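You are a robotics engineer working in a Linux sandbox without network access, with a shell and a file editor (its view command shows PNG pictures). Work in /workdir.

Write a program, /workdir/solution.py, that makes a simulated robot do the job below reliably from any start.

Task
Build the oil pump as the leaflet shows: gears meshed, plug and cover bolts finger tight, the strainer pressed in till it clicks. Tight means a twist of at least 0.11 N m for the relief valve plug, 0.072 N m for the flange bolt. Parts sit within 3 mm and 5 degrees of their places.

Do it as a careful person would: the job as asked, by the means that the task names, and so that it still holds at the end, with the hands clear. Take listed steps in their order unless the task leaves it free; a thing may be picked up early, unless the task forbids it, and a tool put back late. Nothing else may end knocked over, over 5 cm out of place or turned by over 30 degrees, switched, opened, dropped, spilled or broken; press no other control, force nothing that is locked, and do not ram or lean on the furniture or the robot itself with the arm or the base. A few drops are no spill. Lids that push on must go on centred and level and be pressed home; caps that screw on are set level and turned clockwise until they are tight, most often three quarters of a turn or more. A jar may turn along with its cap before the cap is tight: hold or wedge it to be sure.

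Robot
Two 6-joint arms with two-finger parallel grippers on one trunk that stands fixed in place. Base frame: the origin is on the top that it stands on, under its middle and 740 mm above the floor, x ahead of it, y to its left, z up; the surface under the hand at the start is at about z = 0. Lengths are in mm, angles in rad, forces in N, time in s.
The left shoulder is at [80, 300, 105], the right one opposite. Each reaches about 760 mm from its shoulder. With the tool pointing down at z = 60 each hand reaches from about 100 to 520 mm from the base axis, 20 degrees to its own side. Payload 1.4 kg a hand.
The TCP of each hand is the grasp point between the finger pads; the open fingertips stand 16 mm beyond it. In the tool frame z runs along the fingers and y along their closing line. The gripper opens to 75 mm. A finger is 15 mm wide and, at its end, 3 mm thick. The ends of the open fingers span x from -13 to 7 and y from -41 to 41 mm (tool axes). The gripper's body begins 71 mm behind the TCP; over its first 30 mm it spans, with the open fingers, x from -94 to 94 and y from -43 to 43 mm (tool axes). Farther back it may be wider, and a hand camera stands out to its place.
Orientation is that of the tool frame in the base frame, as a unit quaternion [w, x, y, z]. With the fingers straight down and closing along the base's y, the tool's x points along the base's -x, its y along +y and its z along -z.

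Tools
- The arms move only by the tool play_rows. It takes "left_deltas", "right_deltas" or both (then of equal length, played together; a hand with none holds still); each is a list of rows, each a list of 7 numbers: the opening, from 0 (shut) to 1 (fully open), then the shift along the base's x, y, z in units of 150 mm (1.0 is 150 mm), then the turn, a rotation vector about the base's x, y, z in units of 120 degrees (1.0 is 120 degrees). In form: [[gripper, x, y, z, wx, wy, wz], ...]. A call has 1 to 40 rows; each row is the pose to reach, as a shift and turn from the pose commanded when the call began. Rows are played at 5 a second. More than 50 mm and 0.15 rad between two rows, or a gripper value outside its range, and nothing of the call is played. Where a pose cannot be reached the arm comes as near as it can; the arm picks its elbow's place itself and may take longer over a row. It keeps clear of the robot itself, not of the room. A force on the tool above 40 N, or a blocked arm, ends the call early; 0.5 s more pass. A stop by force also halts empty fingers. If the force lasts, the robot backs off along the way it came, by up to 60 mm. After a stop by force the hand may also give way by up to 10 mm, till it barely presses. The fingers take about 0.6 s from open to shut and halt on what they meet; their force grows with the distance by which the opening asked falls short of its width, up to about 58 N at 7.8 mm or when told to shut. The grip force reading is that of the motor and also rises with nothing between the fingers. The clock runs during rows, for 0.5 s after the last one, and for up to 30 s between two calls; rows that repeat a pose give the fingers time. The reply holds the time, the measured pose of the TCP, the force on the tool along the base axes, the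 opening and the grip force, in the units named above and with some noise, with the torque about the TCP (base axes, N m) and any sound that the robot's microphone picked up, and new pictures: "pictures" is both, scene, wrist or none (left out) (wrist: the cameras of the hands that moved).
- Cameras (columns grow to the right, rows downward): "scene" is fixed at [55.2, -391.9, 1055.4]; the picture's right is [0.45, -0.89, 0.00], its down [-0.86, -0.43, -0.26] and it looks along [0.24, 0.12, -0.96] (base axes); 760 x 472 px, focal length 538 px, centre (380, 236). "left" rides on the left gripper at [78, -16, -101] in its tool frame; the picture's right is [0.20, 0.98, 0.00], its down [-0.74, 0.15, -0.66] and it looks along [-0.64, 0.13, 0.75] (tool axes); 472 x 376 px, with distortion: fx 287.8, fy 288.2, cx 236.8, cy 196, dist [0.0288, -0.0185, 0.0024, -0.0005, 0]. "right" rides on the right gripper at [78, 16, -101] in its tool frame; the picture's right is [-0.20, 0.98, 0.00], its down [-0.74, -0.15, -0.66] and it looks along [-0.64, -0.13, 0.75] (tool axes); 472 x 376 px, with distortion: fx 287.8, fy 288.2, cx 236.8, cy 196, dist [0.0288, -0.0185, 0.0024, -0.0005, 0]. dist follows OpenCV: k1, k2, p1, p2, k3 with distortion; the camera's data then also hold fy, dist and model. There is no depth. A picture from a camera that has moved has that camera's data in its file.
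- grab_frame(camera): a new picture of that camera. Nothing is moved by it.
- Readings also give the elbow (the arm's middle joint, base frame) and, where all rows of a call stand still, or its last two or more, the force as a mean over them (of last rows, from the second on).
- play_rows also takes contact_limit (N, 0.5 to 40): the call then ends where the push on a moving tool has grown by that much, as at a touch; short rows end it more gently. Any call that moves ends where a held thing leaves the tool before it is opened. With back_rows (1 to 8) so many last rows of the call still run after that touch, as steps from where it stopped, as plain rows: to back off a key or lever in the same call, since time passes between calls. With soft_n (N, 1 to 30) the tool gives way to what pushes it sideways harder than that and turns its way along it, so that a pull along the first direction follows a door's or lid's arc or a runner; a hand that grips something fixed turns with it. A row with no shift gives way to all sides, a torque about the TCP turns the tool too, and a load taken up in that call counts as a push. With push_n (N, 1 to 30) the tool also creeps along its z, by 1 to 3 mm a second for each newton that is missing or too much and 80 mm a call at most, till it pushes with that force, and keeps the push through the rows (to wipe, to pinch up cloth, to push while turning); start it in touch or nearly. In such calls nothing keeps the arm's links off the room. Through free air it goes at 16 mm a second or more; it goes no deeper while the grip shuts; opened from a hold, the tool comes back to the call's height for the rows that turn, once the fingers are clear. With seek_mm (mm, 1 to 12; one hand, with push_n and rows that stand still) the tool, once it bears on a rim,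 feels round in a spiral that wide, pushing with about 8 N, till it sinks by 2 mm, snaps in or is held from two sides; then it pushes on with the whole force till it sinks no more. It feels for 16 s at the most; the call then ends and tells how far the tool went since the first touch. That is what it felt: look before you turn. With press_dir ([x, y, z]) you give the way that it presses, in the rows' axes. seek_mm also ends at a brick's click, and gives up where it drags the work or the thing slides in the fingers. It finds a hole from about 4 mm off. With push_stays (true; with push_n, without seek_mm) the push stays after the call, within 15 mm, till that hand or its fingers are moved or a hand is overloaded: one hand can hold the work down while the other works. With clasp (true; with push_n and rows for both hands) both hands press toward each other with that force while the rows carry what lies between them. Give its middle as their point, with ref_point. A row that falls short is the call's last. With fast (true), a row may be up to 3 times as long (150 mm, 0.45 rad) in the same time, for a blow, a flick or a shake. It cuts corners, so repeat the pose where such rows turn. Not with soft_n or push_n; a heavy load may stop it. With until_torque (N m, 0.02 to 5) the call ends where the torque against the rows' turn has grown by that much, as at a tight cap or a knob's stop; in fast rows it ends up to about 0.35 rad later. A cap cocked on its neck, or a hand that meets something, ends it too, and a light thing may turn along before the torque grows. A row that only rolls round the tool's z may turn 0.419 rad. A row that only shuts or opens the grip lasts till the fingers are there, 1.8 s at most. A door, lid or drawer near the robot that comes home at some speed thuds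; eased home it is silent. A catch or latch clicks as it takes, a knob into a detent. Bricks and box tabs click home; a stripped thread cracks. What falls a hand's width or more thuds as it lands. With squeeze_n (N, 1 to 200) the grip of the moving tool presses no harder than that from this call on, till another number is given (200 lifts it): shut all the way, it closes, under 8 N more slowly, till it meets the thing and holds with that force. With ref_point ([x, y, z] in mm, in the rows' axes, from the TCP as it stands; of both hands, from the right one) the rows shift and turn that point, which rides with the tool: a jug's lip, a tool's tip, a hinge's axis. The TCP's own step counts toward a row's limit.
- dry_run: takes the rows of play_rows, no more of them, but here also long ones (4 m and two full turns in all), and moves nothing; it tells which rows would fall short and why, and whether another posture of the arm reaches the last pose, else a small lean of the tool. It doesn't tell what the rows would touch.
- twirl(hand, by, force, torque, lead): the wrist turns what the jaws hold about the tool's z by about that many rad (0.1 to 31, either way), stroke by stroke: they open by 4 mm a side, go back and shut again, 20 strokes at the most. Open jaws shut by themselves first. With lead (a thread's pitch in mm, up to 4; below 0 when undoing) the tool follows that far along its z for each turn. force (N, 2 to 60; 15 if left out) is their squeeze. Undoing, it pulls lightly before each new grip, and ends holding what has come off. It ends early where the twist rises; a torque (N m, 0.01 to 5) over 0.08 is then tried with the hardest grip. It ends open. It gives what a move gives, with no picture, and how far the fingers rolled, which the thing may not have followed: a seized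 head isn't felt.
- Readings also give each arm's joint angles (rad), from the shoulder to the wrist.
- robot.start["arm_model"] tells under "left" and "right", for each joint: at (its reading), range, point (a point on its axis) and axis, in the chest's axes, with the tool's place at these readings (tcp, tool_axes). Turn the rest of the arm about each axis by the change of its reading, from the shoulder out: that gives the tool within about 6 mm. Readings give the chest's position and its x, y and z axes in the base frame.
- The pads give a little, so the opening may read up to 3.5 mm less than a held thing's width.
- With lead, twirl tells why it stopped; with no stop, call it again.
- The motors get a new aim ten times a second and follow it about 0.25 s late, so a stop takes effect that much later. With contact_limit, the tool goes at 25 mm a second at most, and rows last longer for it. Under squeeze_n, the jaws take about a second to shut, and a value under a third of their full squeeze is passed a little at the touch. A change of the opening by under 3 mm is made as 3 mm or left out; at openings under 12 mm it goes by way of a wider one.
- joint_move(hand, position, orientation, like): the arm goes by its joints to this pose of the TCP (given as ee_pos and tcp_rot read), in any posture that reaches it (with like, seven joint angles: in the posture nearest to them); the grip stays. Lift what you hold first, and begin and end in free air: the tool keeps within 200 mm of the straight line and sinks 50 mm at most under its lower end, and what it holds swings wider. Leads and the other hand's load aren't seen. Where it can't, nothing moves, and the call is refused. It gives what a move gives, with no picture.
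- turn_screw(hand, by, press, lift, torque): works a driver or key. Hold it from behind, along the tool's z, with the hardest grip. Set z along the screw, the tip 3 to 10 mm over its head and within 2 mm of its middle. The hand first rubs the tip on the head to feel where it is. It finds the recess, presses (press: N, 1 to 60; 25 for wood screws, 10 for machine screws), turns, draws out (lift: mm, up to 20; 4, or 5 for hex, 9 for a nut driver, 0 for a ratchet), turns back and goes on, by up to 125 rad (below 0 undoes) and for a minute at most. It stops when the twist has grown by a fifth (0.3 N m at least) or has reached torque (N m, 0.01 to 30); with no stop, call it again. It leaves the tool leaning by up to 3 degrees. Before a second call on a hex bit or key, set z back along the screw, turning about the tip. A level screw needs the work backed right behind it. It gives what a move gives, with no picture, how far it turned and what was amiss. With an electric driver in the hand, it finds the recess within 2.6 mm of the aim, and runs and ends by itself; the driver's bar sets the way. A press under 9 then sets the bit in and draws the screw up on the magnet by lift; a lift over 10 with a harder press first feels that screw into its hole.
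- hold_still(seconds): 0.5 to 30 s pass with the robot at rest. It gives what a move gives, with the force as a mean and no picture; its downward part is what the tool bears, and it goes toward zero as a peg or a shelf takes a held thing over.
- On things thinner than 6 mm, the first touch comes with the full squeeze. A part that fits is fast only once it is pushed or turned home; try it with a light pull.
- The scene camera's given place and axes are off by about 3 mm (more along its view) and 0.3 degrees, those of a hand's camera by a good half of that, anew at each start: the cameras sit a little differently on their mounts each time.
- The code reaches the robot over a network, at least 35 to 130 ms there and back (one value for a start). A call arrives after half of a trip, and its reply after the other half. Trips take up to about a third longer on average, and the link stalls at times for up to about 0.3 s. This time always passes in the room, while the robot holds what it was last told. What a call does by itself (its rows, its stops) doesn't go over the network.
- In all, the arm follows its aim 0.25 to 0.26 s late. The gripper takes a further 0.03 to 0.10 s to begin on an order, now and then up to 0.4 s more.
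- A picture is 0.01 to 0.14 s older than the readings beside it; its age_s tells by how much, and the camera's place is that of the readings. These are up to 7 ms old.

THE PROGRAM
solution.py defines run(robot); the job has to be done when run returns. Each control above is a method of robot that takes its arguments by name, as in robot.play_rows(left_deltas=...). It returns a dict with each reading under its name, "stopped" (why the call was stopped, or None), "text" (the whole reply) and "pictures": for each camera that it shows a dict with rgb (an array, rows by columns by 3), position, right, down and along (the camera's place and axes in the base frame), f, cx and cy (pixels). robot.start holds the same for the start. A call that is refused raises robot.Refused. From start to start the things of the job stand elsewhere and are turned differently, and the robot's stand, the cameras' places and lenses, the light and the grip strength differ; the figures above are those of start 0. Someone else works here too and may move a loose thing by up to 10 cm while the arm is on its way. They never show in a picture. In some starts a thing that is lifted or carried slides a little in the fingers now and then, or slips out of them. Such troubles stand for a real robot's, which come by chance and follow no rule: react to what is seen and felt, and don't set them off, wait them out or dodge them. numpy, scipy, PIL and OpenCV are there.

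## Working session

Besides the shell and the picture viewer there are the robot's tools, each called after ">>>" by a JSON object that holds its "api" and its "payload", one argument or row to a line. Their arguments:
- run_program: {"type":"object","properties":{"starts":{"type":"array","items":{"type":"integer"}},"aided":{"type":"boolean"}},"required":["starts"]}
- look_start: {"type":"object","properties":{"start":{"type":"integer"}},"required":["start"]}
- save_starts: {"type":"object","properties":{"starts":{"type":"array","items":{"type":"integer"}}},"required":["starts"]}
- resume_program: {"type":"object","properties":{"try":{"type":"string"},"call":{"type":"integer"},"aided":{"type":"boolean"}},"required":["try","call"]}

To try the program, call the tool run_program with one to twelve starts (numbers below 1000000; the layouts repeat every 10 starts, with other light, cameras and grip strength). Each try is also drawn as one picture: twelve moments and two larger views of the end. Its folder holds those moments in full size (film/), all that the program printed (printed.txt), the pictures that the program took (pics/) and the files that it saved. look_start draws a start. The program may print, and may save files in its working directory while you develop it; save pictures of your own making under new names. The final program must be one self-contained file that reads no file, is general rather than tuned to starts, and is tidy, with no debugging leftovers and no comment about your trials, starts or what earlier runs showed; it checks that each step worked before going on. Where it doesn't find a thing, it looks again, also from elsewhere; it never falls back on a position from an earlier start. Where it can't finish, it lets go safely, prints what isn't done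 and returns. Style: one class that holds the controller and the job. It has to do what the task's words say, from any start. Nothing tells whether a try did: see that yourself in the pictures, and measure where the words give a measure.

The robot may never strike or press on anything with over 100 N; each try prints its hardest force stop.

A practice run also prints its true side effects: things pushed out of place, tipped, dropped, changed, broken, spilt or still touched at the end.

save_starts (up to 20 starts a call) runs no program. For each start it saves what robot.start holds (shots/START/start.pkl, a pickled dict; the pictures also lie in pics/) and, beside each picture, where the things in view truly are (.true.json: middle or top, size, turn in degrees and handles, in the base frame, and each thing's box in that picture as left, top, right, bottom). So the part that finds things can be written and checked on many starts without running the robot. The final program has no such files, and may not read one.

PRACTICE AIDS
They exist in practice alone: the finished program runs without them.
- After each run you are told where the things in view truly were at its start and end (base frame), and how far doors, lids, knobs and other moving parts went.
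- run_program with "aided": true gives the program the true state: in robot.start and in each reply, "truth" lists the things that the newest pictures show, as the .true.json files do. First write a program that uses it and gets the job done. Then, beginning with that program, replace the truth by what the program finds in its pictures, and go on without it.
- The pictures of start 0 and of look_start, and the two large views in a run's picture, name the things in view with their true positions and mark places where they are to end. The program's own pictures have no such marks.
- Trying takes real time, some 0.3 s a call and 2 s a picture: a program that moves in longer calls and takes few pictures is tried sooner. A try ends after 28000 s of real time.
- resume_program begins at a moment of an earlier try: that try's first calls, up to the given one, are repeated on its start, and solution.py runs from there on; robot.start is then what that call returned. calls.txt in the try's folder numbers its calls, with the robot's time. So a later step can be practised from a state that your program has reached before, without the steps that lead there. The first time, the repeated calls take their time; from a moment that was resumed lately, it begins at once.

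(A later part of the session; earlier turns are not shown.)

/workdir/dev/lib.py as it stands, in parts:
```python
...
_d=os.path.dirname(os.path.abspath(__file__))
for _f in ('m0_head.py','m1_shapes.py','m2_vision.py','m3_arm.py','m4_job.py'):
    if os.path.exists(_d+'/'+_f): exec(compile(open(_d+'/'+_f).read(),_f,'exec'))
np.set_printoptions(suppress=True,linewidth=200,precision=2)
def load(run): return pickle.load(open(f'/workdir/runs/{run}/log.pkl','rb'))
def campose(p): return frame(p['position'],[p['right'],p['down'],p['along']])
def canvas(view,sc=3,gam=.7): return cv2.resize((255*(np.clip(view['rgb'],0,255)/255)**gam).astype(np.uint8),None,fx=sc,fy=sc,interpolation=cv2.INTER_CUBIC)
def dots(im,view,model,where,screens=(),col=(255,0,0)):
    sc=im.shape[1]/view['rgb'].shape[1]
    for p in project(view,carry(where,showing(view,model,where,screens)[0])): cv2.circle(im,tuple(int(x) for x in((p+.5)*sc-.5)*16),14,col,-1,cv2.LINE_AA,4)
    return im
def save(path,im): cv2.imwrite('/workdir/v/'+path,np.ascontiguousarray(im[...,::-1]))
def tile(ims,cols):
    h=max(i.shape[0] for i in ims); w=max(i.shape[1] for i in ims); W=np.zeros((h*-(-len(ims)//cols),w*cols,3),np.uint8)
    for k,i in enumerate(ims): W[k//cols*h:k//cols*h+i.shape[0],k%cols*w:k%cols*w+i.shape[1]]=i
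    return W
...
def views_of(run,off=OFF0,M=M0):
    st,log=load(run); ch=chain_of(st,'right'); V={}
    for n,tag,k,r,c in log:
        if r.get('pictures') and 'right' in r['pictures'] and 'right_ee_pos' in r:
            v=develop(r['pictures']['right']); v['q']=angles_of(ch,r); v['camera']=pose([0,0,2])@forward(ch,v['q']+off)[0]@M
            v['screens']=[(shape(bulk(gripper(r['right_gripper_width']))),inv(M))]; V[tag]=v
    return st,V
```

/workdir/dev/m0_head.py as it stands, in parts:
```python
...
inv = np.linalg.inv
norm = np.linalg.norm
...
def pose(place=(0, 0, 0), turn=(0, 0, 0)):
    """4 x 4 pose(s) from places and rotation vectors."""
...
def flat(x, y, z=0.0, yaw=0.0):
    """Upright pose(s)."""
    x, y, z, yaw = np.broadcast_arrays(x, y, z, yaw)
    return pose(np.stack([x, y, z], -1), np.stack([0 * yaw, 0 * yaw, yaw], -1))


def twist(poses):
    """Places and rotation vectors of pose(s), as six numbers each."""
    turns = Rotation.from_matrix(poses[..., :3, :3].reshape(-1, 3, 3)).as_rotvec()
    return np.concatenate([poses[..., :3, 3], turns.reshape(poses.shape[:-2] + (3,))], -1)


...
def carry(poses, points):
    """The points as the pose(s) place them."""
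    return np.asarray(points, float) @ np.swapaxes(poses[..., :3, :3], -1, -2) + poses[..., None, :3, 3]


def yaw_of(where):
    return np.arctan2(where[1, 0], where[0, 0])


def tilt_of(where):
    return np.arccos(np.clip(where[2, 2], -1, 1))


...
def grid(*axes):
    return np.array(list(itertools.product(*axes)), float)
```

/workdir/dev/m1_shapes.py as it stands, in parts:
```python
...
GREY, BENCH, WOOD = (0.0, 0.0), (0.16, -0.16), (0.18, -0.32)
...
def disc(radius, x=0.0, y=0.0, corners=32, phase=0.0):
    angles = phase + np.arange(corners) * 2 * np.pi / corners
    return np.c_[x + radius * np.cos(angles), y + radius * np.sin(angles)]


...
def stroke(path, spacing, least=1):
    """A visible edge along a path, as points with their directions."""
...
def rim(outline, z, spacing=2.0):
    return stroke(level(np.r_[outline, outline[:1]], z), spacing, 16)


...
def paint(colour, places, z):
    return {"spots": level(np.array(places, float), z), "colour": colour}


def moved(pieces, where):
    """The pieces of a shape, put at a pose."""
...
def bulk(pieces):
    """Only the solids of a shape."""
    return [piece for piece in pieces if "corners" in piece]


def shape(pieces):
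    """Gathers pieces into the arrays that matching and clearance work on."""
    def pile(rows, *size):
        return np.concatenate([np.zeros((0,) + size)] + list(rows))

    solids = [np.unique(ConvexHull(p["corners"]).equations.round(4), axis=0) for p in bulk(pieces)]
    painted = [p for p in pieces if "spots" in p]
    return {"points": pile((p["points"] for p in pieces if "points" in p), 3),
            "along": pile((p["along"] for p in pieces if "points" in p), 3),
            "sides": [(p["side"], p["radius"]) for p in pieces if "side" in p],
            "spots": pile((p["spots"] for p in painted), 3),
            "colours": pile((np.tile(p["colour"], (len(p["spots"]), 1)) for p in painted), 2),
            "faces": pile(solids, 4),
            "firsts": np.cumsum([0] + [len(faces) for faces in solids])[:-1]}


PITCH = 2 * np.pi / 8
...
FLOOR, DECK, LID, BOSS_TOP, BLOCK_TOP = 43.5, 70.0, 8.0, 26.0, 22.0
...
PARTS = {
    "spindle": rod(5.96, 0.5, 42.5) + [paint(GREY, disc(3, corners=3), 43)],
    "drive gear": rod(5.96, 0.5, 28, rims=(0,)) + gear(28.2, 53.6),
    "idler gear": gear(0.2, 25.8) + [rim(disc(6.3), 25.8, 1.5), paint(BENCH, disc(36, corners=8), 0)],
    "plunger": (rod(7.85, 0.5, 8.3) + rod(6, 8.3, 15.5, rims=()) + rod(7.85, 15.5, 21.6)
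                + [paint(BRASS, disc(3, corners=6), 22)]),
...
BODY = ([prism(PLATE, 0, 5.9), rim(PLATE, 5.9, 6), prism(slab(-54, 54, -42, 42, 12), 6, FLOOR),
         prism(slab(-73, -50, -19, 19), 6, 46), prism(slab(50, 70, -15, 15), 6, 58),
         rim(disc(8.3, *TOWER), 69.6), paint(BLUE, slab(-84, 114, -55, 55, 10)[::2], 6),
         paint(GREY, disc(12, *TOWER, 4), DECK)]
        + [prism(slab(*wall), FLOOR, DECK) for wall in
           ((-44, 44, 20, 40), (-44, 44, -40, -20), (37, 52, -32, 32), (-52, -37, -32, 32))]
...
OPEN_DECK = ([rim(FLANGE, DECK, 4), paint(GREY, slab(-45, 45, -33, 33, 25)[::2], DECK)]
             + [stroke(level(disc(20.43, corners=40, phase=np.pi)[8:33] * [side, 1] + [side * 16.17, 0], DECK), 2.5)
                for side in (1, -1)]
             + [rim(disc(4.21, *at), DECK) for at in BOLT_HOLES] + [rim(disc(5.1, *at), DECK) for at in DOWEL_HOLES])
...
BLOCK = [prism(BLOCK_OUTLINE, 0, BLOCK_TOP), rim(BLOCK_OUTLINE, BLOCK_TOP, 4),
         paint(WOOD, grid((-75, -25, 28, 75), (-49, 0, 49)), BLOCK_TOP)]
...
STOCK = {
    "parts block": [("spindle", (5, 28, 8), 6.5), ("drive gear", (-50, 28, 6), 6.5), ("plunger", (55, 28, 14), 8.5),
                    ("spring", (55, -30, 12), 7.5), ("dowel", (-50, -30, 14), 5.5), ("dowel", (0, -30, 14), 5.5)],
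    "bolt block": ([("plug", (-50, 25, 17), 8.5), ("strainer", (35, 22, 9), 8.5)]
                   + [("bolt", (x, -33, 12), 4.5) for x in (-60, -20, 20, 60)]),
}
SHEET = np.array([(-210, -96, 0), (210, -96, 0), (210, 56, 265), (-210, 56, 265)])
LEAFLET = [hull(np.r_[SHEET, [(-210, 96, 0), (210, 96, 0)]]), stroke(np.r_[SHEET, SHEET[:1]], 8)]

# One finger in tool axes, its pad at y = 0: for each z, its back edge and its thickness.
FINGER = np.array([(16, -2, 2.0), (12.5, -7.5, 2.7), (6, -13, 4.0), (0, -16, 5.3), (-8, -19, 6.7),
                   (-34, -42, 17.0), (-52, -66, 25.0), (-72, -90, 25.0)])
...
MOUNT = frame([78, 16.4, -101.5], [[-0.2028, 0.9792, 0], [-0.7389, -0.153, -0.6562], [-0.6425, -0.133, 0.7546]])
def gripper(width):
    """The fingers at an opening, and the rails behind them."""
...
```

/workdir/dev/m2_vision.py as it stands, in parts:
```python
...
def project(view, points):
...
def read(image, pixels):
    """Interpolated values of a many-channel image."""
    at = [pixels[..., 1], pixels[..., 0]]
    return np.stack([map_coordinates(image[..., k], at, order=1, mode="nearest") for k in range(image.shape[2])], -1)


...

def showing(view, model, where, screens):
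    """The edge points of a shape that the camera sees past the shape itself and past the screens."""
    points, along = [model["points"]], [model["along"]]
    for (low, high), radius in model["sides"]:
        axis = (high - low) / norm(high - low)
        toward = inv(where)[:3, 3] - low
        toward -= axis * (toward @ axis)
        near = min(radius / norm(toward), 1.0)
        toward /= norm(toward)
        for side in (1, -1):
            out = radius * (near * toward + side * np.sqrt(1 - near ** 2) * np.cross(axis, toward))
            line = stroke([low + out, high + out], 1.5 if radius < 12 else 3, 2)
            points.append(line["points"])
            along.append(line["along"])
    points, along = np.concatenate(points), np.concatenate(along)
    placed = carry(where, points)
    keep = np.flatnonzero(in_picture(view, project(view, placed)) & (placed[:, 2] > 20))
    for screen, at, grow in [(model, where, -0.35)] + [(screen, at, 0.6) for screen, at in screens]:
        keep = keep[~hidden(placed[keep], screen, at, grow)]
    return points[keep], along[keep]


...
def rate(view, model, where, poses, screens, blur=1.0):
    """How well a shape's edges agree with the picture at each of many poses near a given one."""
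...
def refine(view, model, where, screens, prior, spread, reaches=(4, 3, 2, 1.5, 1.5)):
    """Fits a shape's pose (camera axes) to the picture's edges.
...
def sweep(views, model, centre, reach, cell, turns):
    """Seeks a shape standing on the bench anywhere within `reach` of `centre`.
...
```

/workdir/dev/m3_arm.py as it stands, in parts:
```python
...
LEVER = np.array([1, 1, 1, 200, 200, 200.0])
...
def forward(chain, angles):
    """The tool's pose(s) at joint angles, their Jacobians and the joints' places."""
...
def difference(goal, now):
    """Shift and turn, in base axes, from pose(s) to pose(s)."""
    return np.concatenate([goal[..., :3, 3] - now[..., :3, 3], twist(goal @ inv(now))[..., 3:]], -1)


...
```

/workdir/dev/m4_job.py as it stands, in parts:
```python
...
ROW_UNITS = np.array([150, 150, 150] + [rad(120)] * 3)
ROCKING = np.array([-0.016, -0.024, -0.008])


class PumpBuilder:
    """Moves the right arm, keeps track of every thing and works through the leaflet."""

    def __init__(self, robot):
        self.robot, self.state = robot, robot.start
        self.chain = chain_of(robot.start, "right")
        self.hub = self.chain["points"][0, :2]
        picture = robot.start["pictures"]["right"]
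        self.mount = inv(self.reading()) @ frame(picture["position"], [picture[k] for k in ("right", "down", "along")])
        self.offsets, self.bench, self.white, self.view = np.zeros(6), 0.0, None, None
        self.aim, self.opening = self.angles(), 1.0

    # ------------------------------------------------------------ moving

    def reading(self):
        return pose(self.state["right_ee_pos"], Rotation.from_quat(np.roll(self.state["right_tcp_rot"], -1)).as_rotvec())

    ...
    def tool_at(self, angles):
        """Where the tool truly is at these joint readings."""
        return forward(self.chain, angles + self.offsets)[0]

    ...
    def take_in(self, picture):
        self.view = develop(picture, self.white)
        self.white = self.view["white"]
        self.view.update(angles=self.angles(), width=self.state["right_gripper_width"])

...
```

View /workdir/v/a.png

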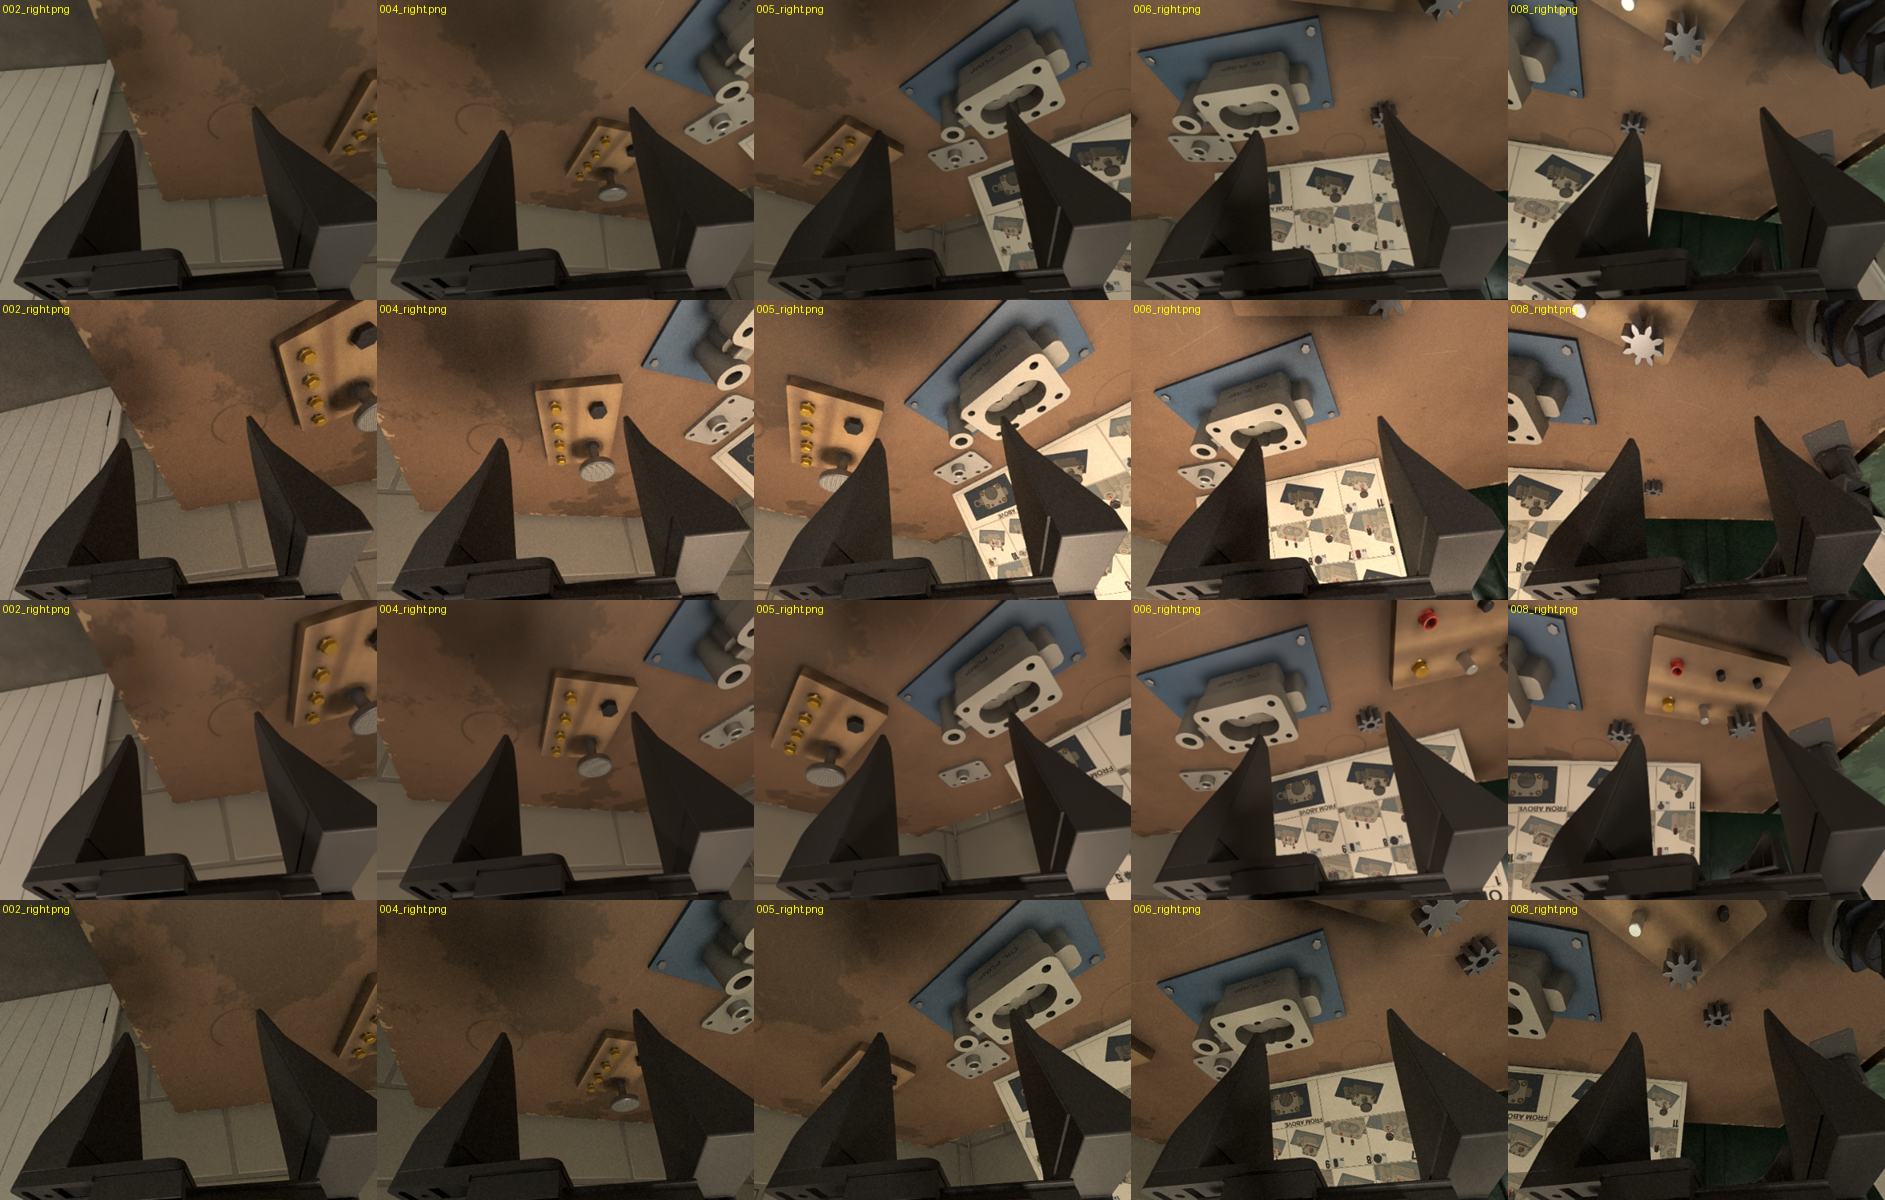

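```bash
cd /workdir/dev; python3 - <<'E'
s=open('m4_job.py').read()
s=s.replace('''        self.aim, self.opening = self.angles(), 1.0
''','''        self.aim, self.opening = self.angles(), 1.0
        self.stands = {"hand": self.reading()}
        self.parts = [{"kind": kind, "on": block, "at": pose(place)} for block in STOCK for kind, place, _ in STOCK[block]]
        self.parts += [{"kind": kind, "on": kind, "at": pose()} for kind in ("idler gear", "cover")]
''')
s+='''
    # ------------------------------------------------------------ seeing

    def pieces(self, stand, but=None):
        """A stand with the parts that it carries."""
        parts = [part for part in self.parts if part["on"] == stand and part is not but]
        own = list(STANDS.get(stand, []))
        if stand == "pump" and not any(part["kind"] == "cover" for part in parts):
            own += OPEN_DECK
        return own + [piece for part in parts for piece in moved(PARTS[part["kind"]], part["at"])]

    def camera(self, view):
        return self.tool_at(view["angles"]) @ self.mount

    def screens(self, view, but=None):
        """What may hide things in a view: the gripper and the known stands."""
        screens, back = [(shape(bulk(gripper(view["width"]))), inv(self.mount))], inv(self.camera(view))
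        for stand, where in self.stands.items():
            if stand != but and self.pieces(stand):
                screens.append((shape(bulk(self.pieces(stand))), inv(self.mount) if stand == "hand" else back @ where))
        return screens

    def match(self, view, stand, guess, slack, spread):
        """The pose of a stand in one view, sought `slack` mm around a guess, and how well it shows."""
        model, screens, camera = shape(self.pieces(stand)), self.screens(view, stand), self.camera(view)
        prior = start = inv(camera) @ guess
        size = norm(model["points"][:, :2], axis=1).max()
        while slack > 1:
            steps, pixels = np.linspace(-slack, slack, 9), slack / 4 * view["focal"][0] / norm(prior[:3, 3])
            poses = start @ flat(*grid(steps, steps, steps[1::3] / 2, steps[1:-1] / size).T)
            start = poses[rate(view, model, start, poses, screens, max(0.6 * pixels, 0.8)).argmax()]
            slack /= 4
        fit, share, count = refine(view, model, start, screens, prior, spread)
        return camera @ fit, share * min(1, count / 60)

    def upright(self, where):
        return flat(*where[:2, 3], self.bench, yaw_of(where))

    def find(self, stand, views, centre, reach, spread=ON_BENCH):
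        """Seeks a stand anywhere in some views. Tells whether it is now known."""
        self.stands.pop(stand, None)
        for view in views:
            view["camera"] = pose([0, 0, -self.bench]) @ self.camera(view)
            view["free"] = unhidden(view, self.screens(view))
        model = shape(self.pieces(stand))
        size = norm(model["points"][:, :2], axis=1).max()
        cell = 1.5 if size < 30 else 2.5
        turns = np.arange(0, PITCH if stand == "idler gear" else 2 * np.pi, max(1.3 * cell / size, 0.04))
        best = 0.0
        for _, guess in sweep(views, model, centre, reach, cell, turns):
            guess = self.upright(guess)
            seen = [len(showing(v, model, inv(self.camera(v)) @ guess, self.screens(v))[0])
                    / norm((inv(self.camera(v)) @ guess)[:3, 3]) for v in views]
            where, share = self.match(views[np.argmax(seen)], stand, guess, 6, spread)
            if share > best:
                best, found = share, where
        if best > CONVINCING:
            self.stands[stand] = found
        return best > CONVINCING

    def fit_mount(self, views):
        """Finds the camera's true place from the outline of the open fingers."""
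        model, given, places = shape(gripper(views[0]["width"])), inv(self.mount), []
        poses = given @ pose(grid(*[np.arange(-9, 9.1, 1.5)] * 3))
        start = poses[sum(rate(view, model, given, poses, []) for view in views[:3]).argmax()]
        for view in views:
            places.append(inv(refine(view, model, start, [], given, [5, 5, 5, 1e-5, 1e-5, 1e-5])[0])[:3, 3])
        self.mount[:3, 3] = np.median(places, axis=0)

    def fit_joints(self, sightings):
        """Finds the joints' offsets from (joint readings, pose of the pump in the camera)."""
        angles, seen = map(np.array, zip(*sightings))

        def misses(x):
            pumps = forward(self.chain, angles + np.r_[0, x[:5]])[0] @ self.mount @ seen @ pose([0, 0, DECK])
            return np.r_[(difference(pumps, flat(*x[5:]) @ pose([0, 0, DECK])) * LEVER).ravel(), x[:5] / 0.04, x[7] / 8]

        pump = self.stands["pump"]
        x = least_squares(misses, np.r_[self.offsets[1:], pump[:3, 3], yaw_of(pump)], loss="soft_l1", x_scale="jac").x
        self.offsets, self.bench, self.stands["pump"] = np.r_[0, x[:5]], x[7], flat(*x[5:])
        return misses(x)
'''
s=s.replace('''ROCKING = np.array([-0.016, -0.024, -0.008])
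''','''ROCKING = np.array([-0.016, -0.024, -0.008])
CONVINCING = 0.5
# How far a thing may be from where it is thought: before calibration, standing on the bench, just after a look.
UNSURE, ON_BENCH, STEADY = [30, 30, 15, 0.06, 0.06, 0.2], [15, 15, 2.5, 0.01, 0.01, 0.3], [1.5, 1.5, 0.8, 0.005, 0.005, 0.02]
''')
open('m4_job.py','w').write(s)
s=open('m1_shapes.py').read()
s=s.replace('''
# One finger in tool axes''','''
STANDS = {block: BLOCK + [rim(disc(radius, *place[:2]), BLOCK_TOP) for _, place, radius in STOCK[block]] for block in STOCK}
STANDS.update(pump=BODY, leaflet=LEAFLET)

# One finger in tool axes''')
a=s.index('MOUNT = '); b=s.index('\n',a); s=s[:a]+s[b+1:]
s=s.replace("stroke(np.r_[SHEET, SHEET[:1]], 8)]","stroke(np.r_[SHEET, SHEET[:1]], 8),\n           paint(BENCH, [(-230, -96), (230, -96)], 0)]")
open('m1_shapes.py','w').write(s)
s=open('m2_vision.py').read()
s=s.replace('''def showing(''','''def unhidden(view, screens):
    """A mask of the pixels that show none of the screens."""
    mask = np.ones(view["rgb"].shape[:2], np.float32)
    for model, where in screens:
        for corners in model["solids"]:
            placed = carry(where, corners)
            cv2.fillConvexPoly(mask, cv2.convexHull(project(view, placed).astype(np.int32)), float(placed[:, 2].max() < 0))
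    return cv2.erode(mask, np.ones((5, 5)))


def showing(''')
open('m2_vision.py','w').write(s)
s=open('m1_shapes.py').read()
s=s.replace('''            "faces": pile(solids, 4),''','''            "solids": [p["corners"] for p in bulk(pieces)], "faces": pile(solids, 4),''')
open('m1_shapes.py','w').write(s)
E
sed -i 's/^def load(run)/MOUNT = frame([78, 16.4, -101.5], [[-0.2028, 0.9792, 0], [-0.7389, -0.153, -0.6562], [-0.6425, -0.133, 0.7546]])\ndef load(run)/' lib.py
cat >> lib.py <<'E'
class R: pass
def replay(run):
    st,log=load(run); r=R(); r.start=st; j=PumpBuilder(r); V=[]; T={}
    for n,k,rep in log:
        j.state=rep
        if rep.get('pictures'): j.take_in(rep['pictures']['right']); V.append(j.view)
        for t in rep.get('truth',[]): T[t['name'].replace('wide ','').replace('pump ','')]=t
    return j,V,T
def xyy(P): return np.r_[P[:3,3],np.degrees(yaw_of(P)),np.degrees(tilt_of(P))].round(1)
def overlay(j,v,sc=2):
    im=canvas(v,sc)
    for s,W in j.stands.items():
        if j.pieces(s): dots(im,v,shape(j.pieces(s)),inv(j.mount) if s=='hand' else inv(j.camera(v))@W,j.screens(v,s),(0,255,0) if s=='hand' else (255,0,0))
    return im
E
cat > t4.py <<'E'
from lib import *
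import time,sys
ims=[]
for s in map(int,sys.argv[1:]):
    j,V,T=replay(f'007_start{s}'); t=time.time(); j.fit_mount(V[:5]); print(s,'mount',j.mount[:3,3],V[0]['white'],round(time.time()-t,1)); t=time.time()
    ok=j.find('pump',[V[3]],(350,-200),330,UNSURE); print(' pump',ok,ok and xyy(j.stands['pump']),round(time.time()-t,1)); t=time.time()
    S=[];sh=[]
    for v in [V[3],V[2]]+V[5:]:
        W,q=j.match(v,'pump',j.stands['pump'],20 if len(S)<4 else 6,UNSURE); sh.append(q)
        if q>.5: S.append((v['angles'],inv(j.camera(v))@W)); m=j.fit_joints(S)
    print(' shares',np.array(sh),'off',np.degrees(j.offsets),xyy(j.stands['pump']),'rms',m[:-6].reshape(-1,6).std(0),round(time.time()-t,1))
    for n in ('bolt block','parts block','leaflet','cover','idler gear'):
        t=time.time(); ok=j.find(n,V[:5],(380,-180),400); print('  ',n,ok and xyy(j.stands[n]),T.get(n,{}).get('centre'),T.get(n,{}).get('yaw'),round(time.time()-t,1))
    ims+=[overlay(j,V[i],1.3) for i in(1,3,4)]
save('a.png',tile(ims,3))
E
python3 t4.py 3 4 7 9
```

```text
3 mount [  77.45   16.37 -101.23] [ 0.11 -0.2 ] 0.2
 pump True [ 357.  -153.8   -0.2  -49.     2.6] 1.7
 shares [0.98 0.99 0.97 0.98 0.92 0.98 1.   0.98] off [ 0.    0.01  0.39 -0.2   1.19 -4.05] [ 366.1 -157.1    0.2  -45.4    0. ] rms [0.45 1.12 0.6  0.85 0.78 0.5 ] 2.0
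   bolt block [ 572.9 -388.6   -4.9  -40.     1.1] [573.0, -378.0, 11.0] -40.0 3.6
   parts block False [160.0, -124.0, 11.0] -61.0 3.4
   leaflet [564.7  68.7   0.  -44.4   0.1] [561.0, 79.0, 133.0] -44.0 1.5
   cover [ 564.6 -183.4   -4.1  -56.1    0.4] [562.0, -174.0, 13.0] -56.0 2.0
   idler gear [314.4  30.   -0.7  23.2   0.6] [308.0, 31.0, 13.0] -21.0 1.9
4 mount [  82.23   19.1  -100.89] [ 0.21 -0.24] 0.2
 pump True [ 370.9 -140.6    7.1  -41.3    1.3] 1.4
 shares [0.99 0.99 0.98 0.99 0.96 0.99 0.99 0.97] off [ 0.   -0.04  0.93  0.19 -0.23  3.62] [ 360.2 -148.7   -1.1  -44.8    0. ] rms [0.52 1.04 0.54 0.75 0.8  0.57] 1.9
   bolt block [ 450.4 -403.5   -6.2  -26.4    1. ] [454.0, -403.0, 11.0] -27.0 3.2
   parts block False [172.0, -157.0, 11.0] -64.0 3.5
   leaflet [618.3   5.6  -0.8 -46.1   0.1] [623.0, 4.0, 133.0] -46.0 1.4
   cover [ 583.3 -191.3   -4.7  -50.3    0.3] [588.0, -193.0, 13.0] -51.0 1.7
   idler gear False [404.0, 150.0, 13.0] -44.0 1.9
7 mount [  80.75   15.1  -100.78] [ 0.17 -0.19] 0.2
 pump True [ 368.2 -157.4    3.5  -45.2    0.8] 1.6
 shares [0.99 0.99 0.97 0.97 0.98 0.99 0.99 0.97] off [ 0.   -0.12  0.48 -0.71 -1.15 -0.47] [ 365.3 -149.5   -0.1  -44.4    0. ] rms [0.63 0.9  0.62 0.95 0.53 0.63] 1.9
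   bolt block [ 466.  -396.    -4.5  -36.6    0.7] [463.0, -398.0, 11.0] -37.0 3.5
   parts block [163.2  30.3  -0.2 -46.1   0.8] [162.0, 27.0, 11.0] -46.0 3.4
   leaflet [502.9 144.9  -0.  -39.    0. ] [498.0, 132.0, 133.0] -39.0 1.6
   cover [ 634.8 -154.7   -3.5  -58.8    0.3] [633.0, -158.0, 13.0] -59.0 1.9
   idler gear [329.4  26.3  -3.3  37.1   0.5] [327.0, 22.0, 13.0] -53.0 2.1
9 mount [ 76.61  15.   -97.37] [ 0.12 -0.23] 0.2
 pump True [ 367.2 -135.4    9.3  -43.6    2.7] 1.4
 shares [0.99 0.99 0.99 0.96 0.95 0.96 0.98 0.98] off [ 0.   -0.44  1.54  1.36  0.67  1.01] [ 353.9 -153.5   -0.2  -44.9    0. ] rms [0.62 0.96 0.72 0.61 0.72 0.7 ] 1.9
   bolt block [ 575.7 -391.2   -6.   -42.     1. ] [589.0, -388.0, 11.0] -42.0 3.2
   parts block [ 151.4 -115.1   -1.5  -76.8    0.6] [160.0, -117.0, 11.0] -77.0 3.2
   leaflet [550.  100.6  -0.  -47.2   0. ] [553.0, 93.0, 133.0] -46.0 1.7
   cover [ 538.4 -172.2   -4.5  -45.8    0.3] [549.0, -169.0, 13.0] -46.0 2.0
   idler gear [184.2  48.8  -2.4   9.6   0.5] [191.0, 45.0, 13.0] -35.0 2.0
```

View /workdir/v/a.png

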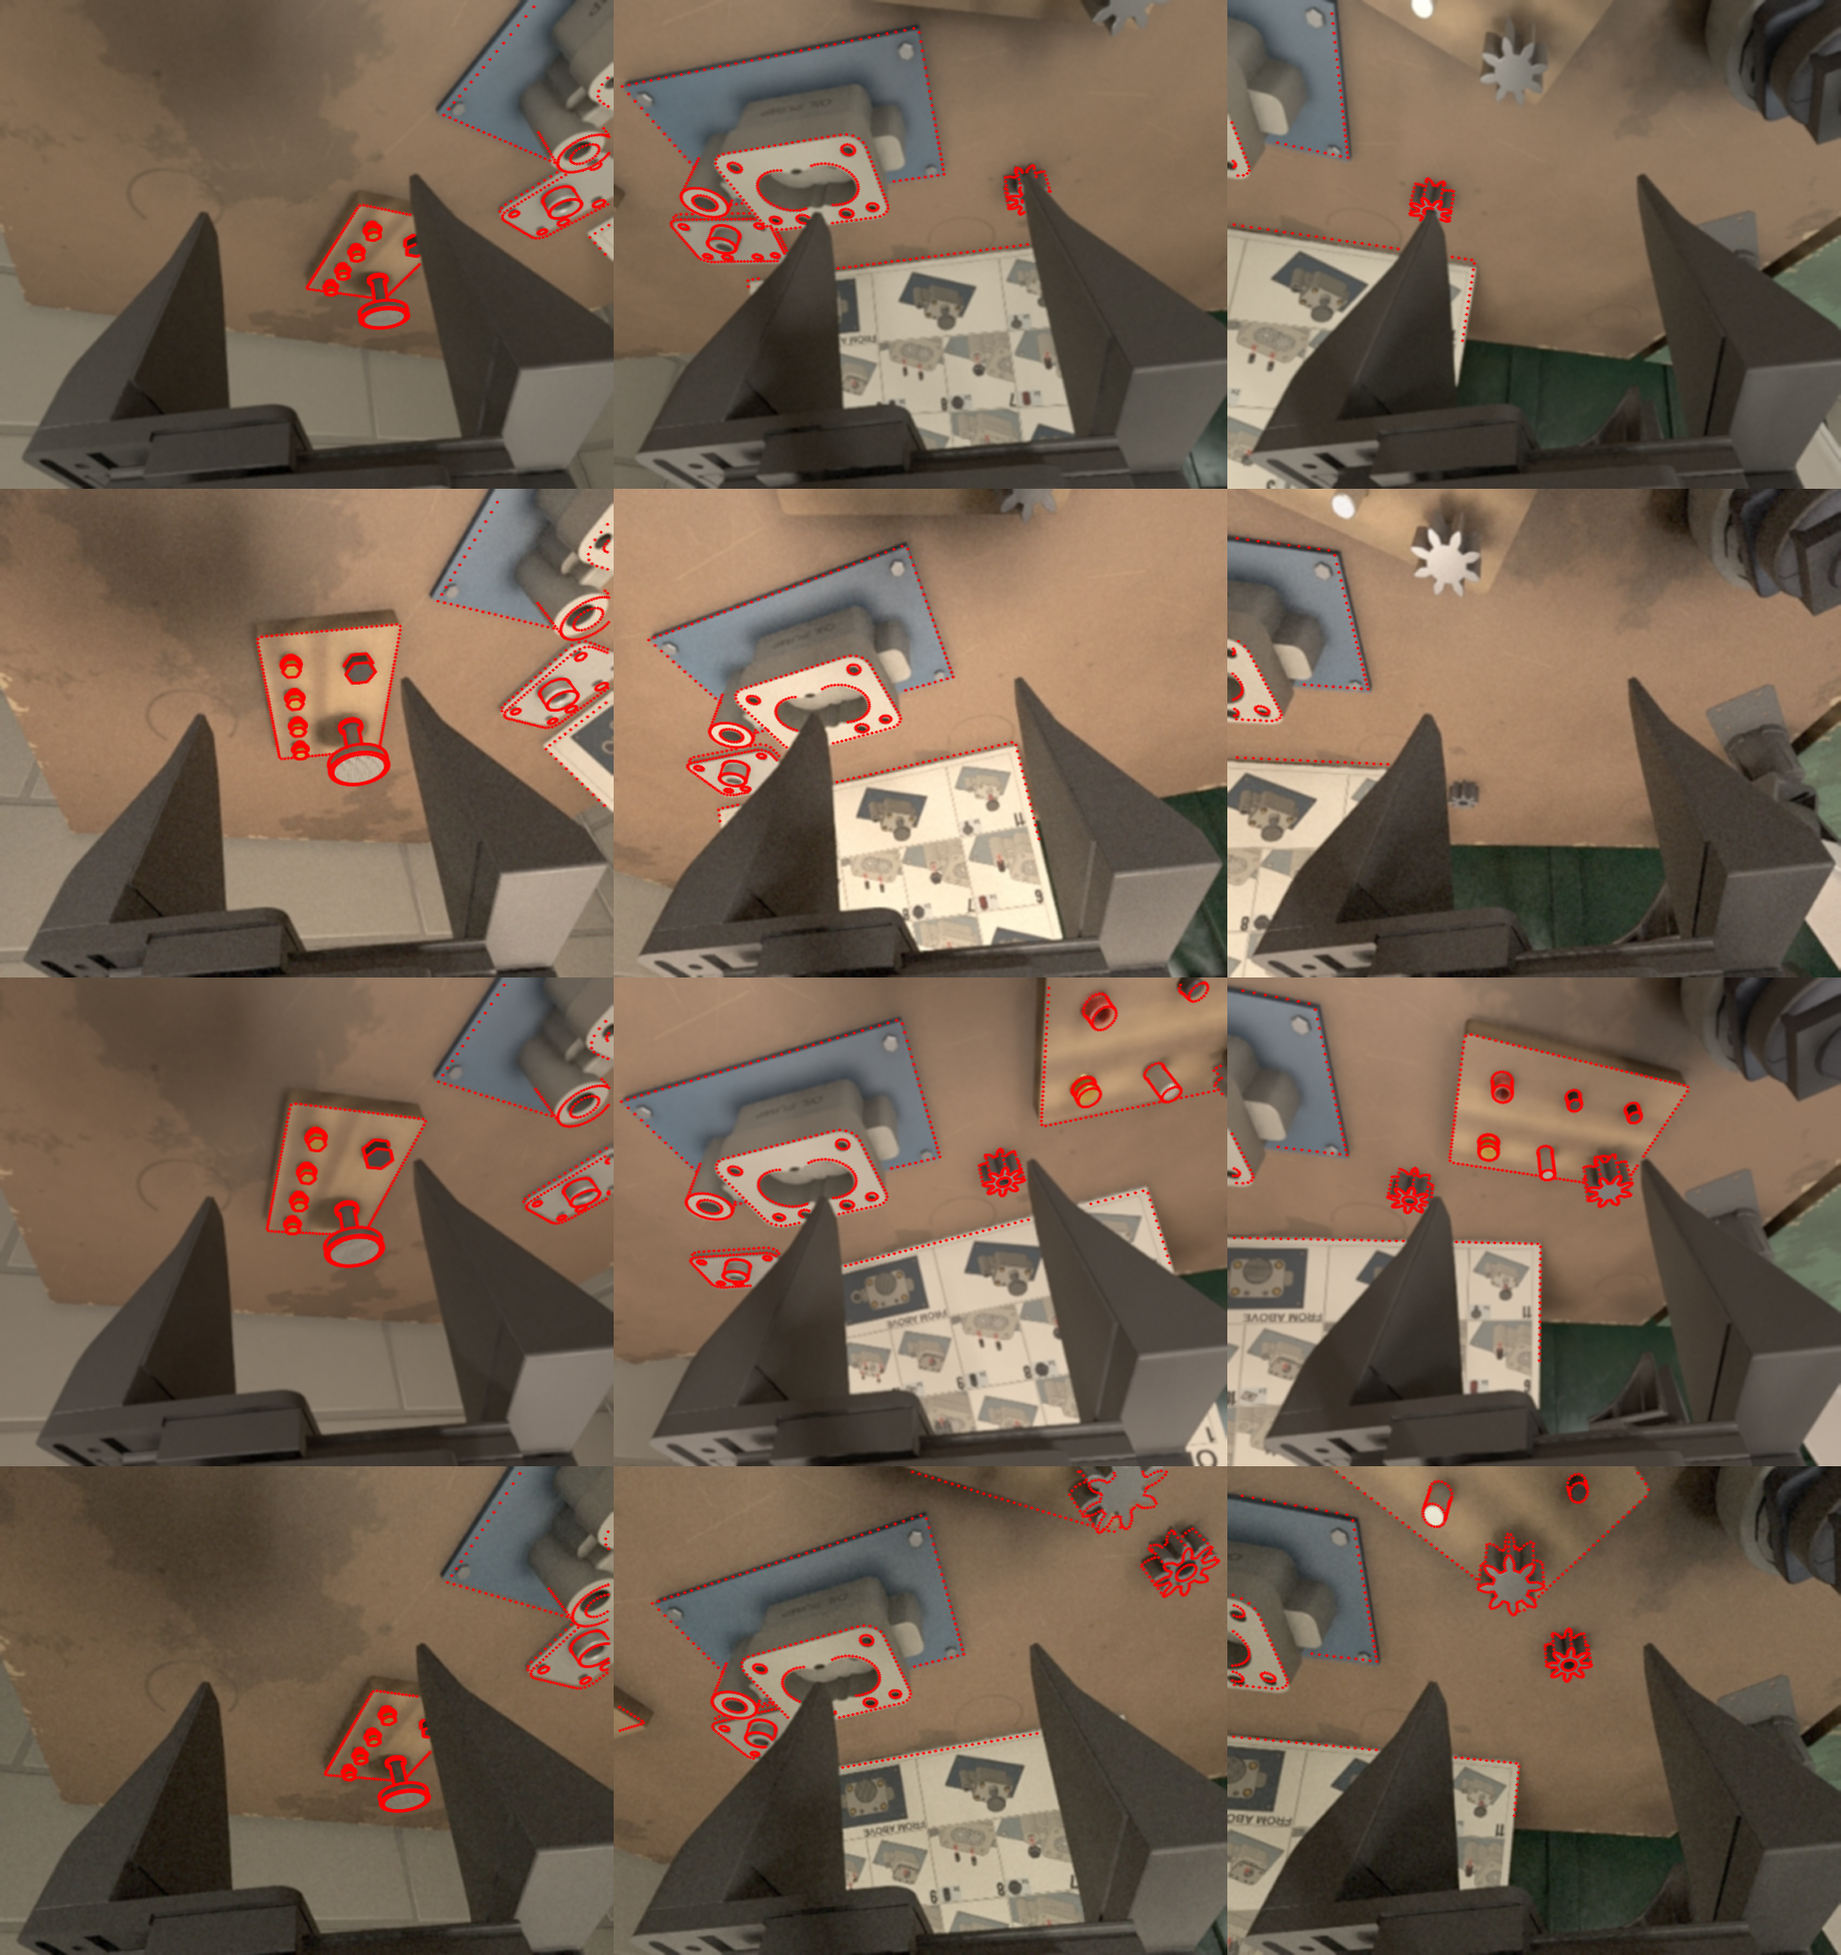

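```bash
cd /workdir/dev; cat > t5.py <<'E'
from lib import *
import sys
D={}
for s in range(10):
    j,V,T=replay(f'007_start{s}'); st,log=load(f'007_start{s}')
    ms=[twist(inv(MOUNT)@inv(pose(r["right_ee_pos"], Rotation.from_quat(np.roll(r["right_tcp_rot"], -1)).as_rotvec()))@campose(r['pictures']['right'])) for n,k,r in log if r.get('pictures')]
    print(s,'given',np.mean(ms,0)*[1,1,1,57,57,57],'sd',np.std(ms,0)*[1,1,1,57,57,57],'start',twist(inv(MOUNT)@j.mount)*[1,1,1,57,57,57])
    j.fit_mount(V[:5]); j.find('pump',[V[3]],(350,-200),330,UNSURE); S=[]
    for v in [V[3],V[2]]+V[5:]:
        W,q=j.match(v,'pump',j.stands['pump'],20 if len(S)<4 else 6,UNSURE)
        if q>.5: S.append((v['angles'],inv(j.camera(v))@W)); m=j.fit_joints(S)
    D[s]=(j.chain,j.mount,S,j.stands['pump'])
pickle.dump(D,open('cal.pkl','wb'))
E
python3 t5.py
cat > t6.py <<'E'
from lib import *
D=pickle.load(open('cal.pkl','rb'))
def levers(ch,q):
    tool,Jm,pts=forward(ch,q); com=carry(tool,[[-30,0,-100]])[:,0]; ax=np.swapaxes(Jm[:,3:],1,2)
    return -np.cross(ax,com[:,None]-pts)[...,2]/300
for name,use in (('offs',[]),('+mountrot',[0,1,2]),('+sag234',[3,4,5]),('+sag56',[6,7]),('+sagall',[3,4,5,6,7]),('+base',[8,9]),('+mountpos',[10,11,12]),('rot+sag',range(8))):
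    R=[];X=[]; use=list(use)
    for s,(ch,M,S,P) in D.items():
        q,seen=map(np.array,zip(*S)); L=levers(ch,q)
        def res(x):
            e=np.zeros(13); e[use]=x[9:]
            p=pose(turn=[e[8],e[9],0])@forward(ch,q+np.r_[0,x[:5]]+L*np.r_[0,e[3:8]])[0]@pose(e[10:13]*100,e[:3])@M@seen@pose([0,0,DECK])
            return np.r_[(difference(p,flat(*x[5:9])@pose([0,0,DECK]))*LEVER).ravel(),x[:5]/.06,x[7]/8,x[9:]/.05]
        r=least_squares(res,np.r_[np.zeros(5),P[:3,3],yaw_of(P),np.zeros(len(use))],x_scale='jac'); R.append(r.fun[:6*len(q)].reshape(-1,6)); X.append(np.r_[np.degrees(r.x[:5]),r.x[7],np.degrees(r.x[9:])])
    print(name,np.sqrt((np.concatenate(R)**2).mean(0)),'\n   mean',np.mean(X,0),'\n   sd  ',np.std(X,0))
    if name in('offs','rot+sag'): print(np.mean(R,0))
E
python3 t6.py
```

```text
0 given [-0.12 -0.01  0.1  -0.    0.07 -0.03] sd [0.42 0.16 0.18 0.05 0.05 0.05] start [-0.35 -0.13  0.28  0.01  0.03  0.02]
1 given [ 0.16  0.63  0.88 -0.01 -0.03  0.04] sd [0.49 0.23 0.27 0.04 0.03 0.05] start [ 0.76  0.39  0.63 -0.04 -0.12  0.07]
2 given [0.44 0.55 0.68 0.02 0.04 0.01] sd [0.49 0.3  0.5  0.06 0.03 0.04] start [ 0.83  0.52  0.34 -0.01 -0.03 -0.  ]
3 given [ 0.52  0.1   0.13 -0.   -0.01 -0.05] sd [0.29 0.44 0.46 0.05 0.08 0.05] start [ 0.54 -0.31 -0.06 -0.05 -0.12 -0.03]
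4 given [ 0.16  0.56  1.01 -0.04  0.03  0.07] sd [0.79 0.24 0.35 0.07 0.06 0.03] start [0.31 1.09 1.05 0.09 0.04 0.02]
5 given [ 0.29  0.63  0.89 -0.05 -0.    0.01] sd [0.55 0.22 0.45 0.05 0.03 0.05] start [ 0.89  0.75  0.49 -0.   -0.07 -0.01]
6 given [ 0.52  0.32  0.49 -0.07  0.04 -0.03] sd [0.36 0.41 0.57 0.04 0.04 0.05] start [ 0.78 -0.14  0.03 -0.14  0.03 -0.  ]
7 given [ 0.26  0.58  0.77 -0.09 -0.07  0.  ] sd [0.5  0.36 0.38 0.05 0.06 0.06] start [ 0.78  0.43  0.78 -0.14 -0.09  0.1 ]
8 given [-1.07  0.51  0.52 -0.11 -0.06  0.  ] sd [0.3  0.34 0.56 0.09 0.06 0.05] start [-0.98  0.99  0.67 -0.11 -0.19  0.01]
9 given [-0.73  0.01  0.05 -0.03 -0.13  0.05] sd [0.39 0.42 0.45 0.02 0.04 0.05] start [-1.28  0.31  0.14  0.03 -0.17  0.14]
offs [0.55 0.91 0.52 0.77 0.76 0.74] 
   mean [-0.17  0.96 -0.1  -0.02 -0.86 -1.34] 
   sd   [0.15 0.36 0.99 1.05 2.41 0.94]
[[ 0.6   0.27  0.44  0.74  0.72  0.13]
 [ 0.28 -1.31 -0.91 -0.83  1.06  0.33]
 [-0.71 -1.21  0.3  -0.16  0.9  -0.57]
 [-0.11  0.05  0.72  1.19 -0.26  1.12]
 [-0.7  -0.21 -0.05  0.12  0.45 -1.  ]
 [ 0.46  1.14 -0.04  0.42 -0.93  0.32]
 [-0.25  1.12 -0.14  0.64 -0.41  0.49]
 [ 0.42  0.15 -0.35 -0.52 -0.26 -0.82]]
+mountrot [0.52 0.84 0.54 0.58 0.76 0.75] 
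   mean [-0.19  0.99 -0.17  0.1  -0.49 -1.31 -0.17  0.09 -0.52] 
   sd   [0.15 0.36 1.   1.   2.42 0.93 0.12 0.12 0.23]
+sag234 [0.44 0.76 0.48 0.81 0.55 0.75] 
   mean [-0.87  1.24 -0.05 -0.03 -0.87 -0.63  0.44 -0.19  1.61] 
   sd   [0.24 0.29 1.01 1.05 2.41 0.98 0.1  0.21 0.26]
+sag56 [0.54 0.9  0.52 0.77 0.76 0.74] 
   mean [-0.19  0.98 -0.1  -0.02 -0.86 -1.32  0.92 -0.02] 
   sd   [0.15 0.36 0.99 1.05 2.41 0.94 0.27 0.01]
+sagall [0.42 0.74 0.48 0.81 0.54 0.73] 
   mean [-0.94  1.29 -0.05 -0.03 -0.87 -0.58  0.46 -0.2   1.61  1.13 -0.02] 
   sd   [0.25 0.31 1.01 1.05 2.41 0.98 0.11 0.21 0.26 0.29 0.01]
+base [0.48 0.78 0.33 0.56 0.72 0.81] 
   mean [ 0.55  1.07 -0.21 -0.44 -0.83 -0.03 -0.11 -0.86] 
   sd   [0.28 0.37 0.99 1.1  2.41 1.16 0.16 0.32]
+mountpos [0.33 0.73 0.54 0.77 0.77 0.75] 
   mean [-0.13  0.93 -0.1  -0.03 -0.95  1.16 -0.12  0.24 -1.48] 
   sd   [0.13 0.36 0.97 1.05 2.39 0.97 0.13 0.14 0.18]
rot+sag [0.43 0.61 0.5  0.63 0.54 0.74] 
   mean [-1.06  1.29 -0.11  0.09 -0.48 -0.49 -0.17  0.1  -0.54  0.53 -0.15  1.51  1.2  -0.02] 
   sd   [0.24 0.31 1.02 0.99 2.43 0.96 0.12 0.12 0.23 0.1  0.2  0.22 0.29 0.01]
[[ 0.59  0.26  0.71  1.05  0.46  0.13]
 [-0.35 -0.84 -0.58 -0.69  0.69  0.33]
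 [-0.08 -0.88  0.03  0.    1.01 -0.61]
 [ 0.29  0.03  0.75  0.88 -0.21  1.1 ]
 [ 0.16 -0.01 -0.28  0.38 -0.3  -1.04]
 [-0.25  0.76 -0.14  0.07 -0.25  0.32]
 [-0.63  0.51 -0.15 -0.12 -0.16  0.5 ]
 [ 0.28  0.16 -0.35 -0.32 -0.12 -0.73]]
```

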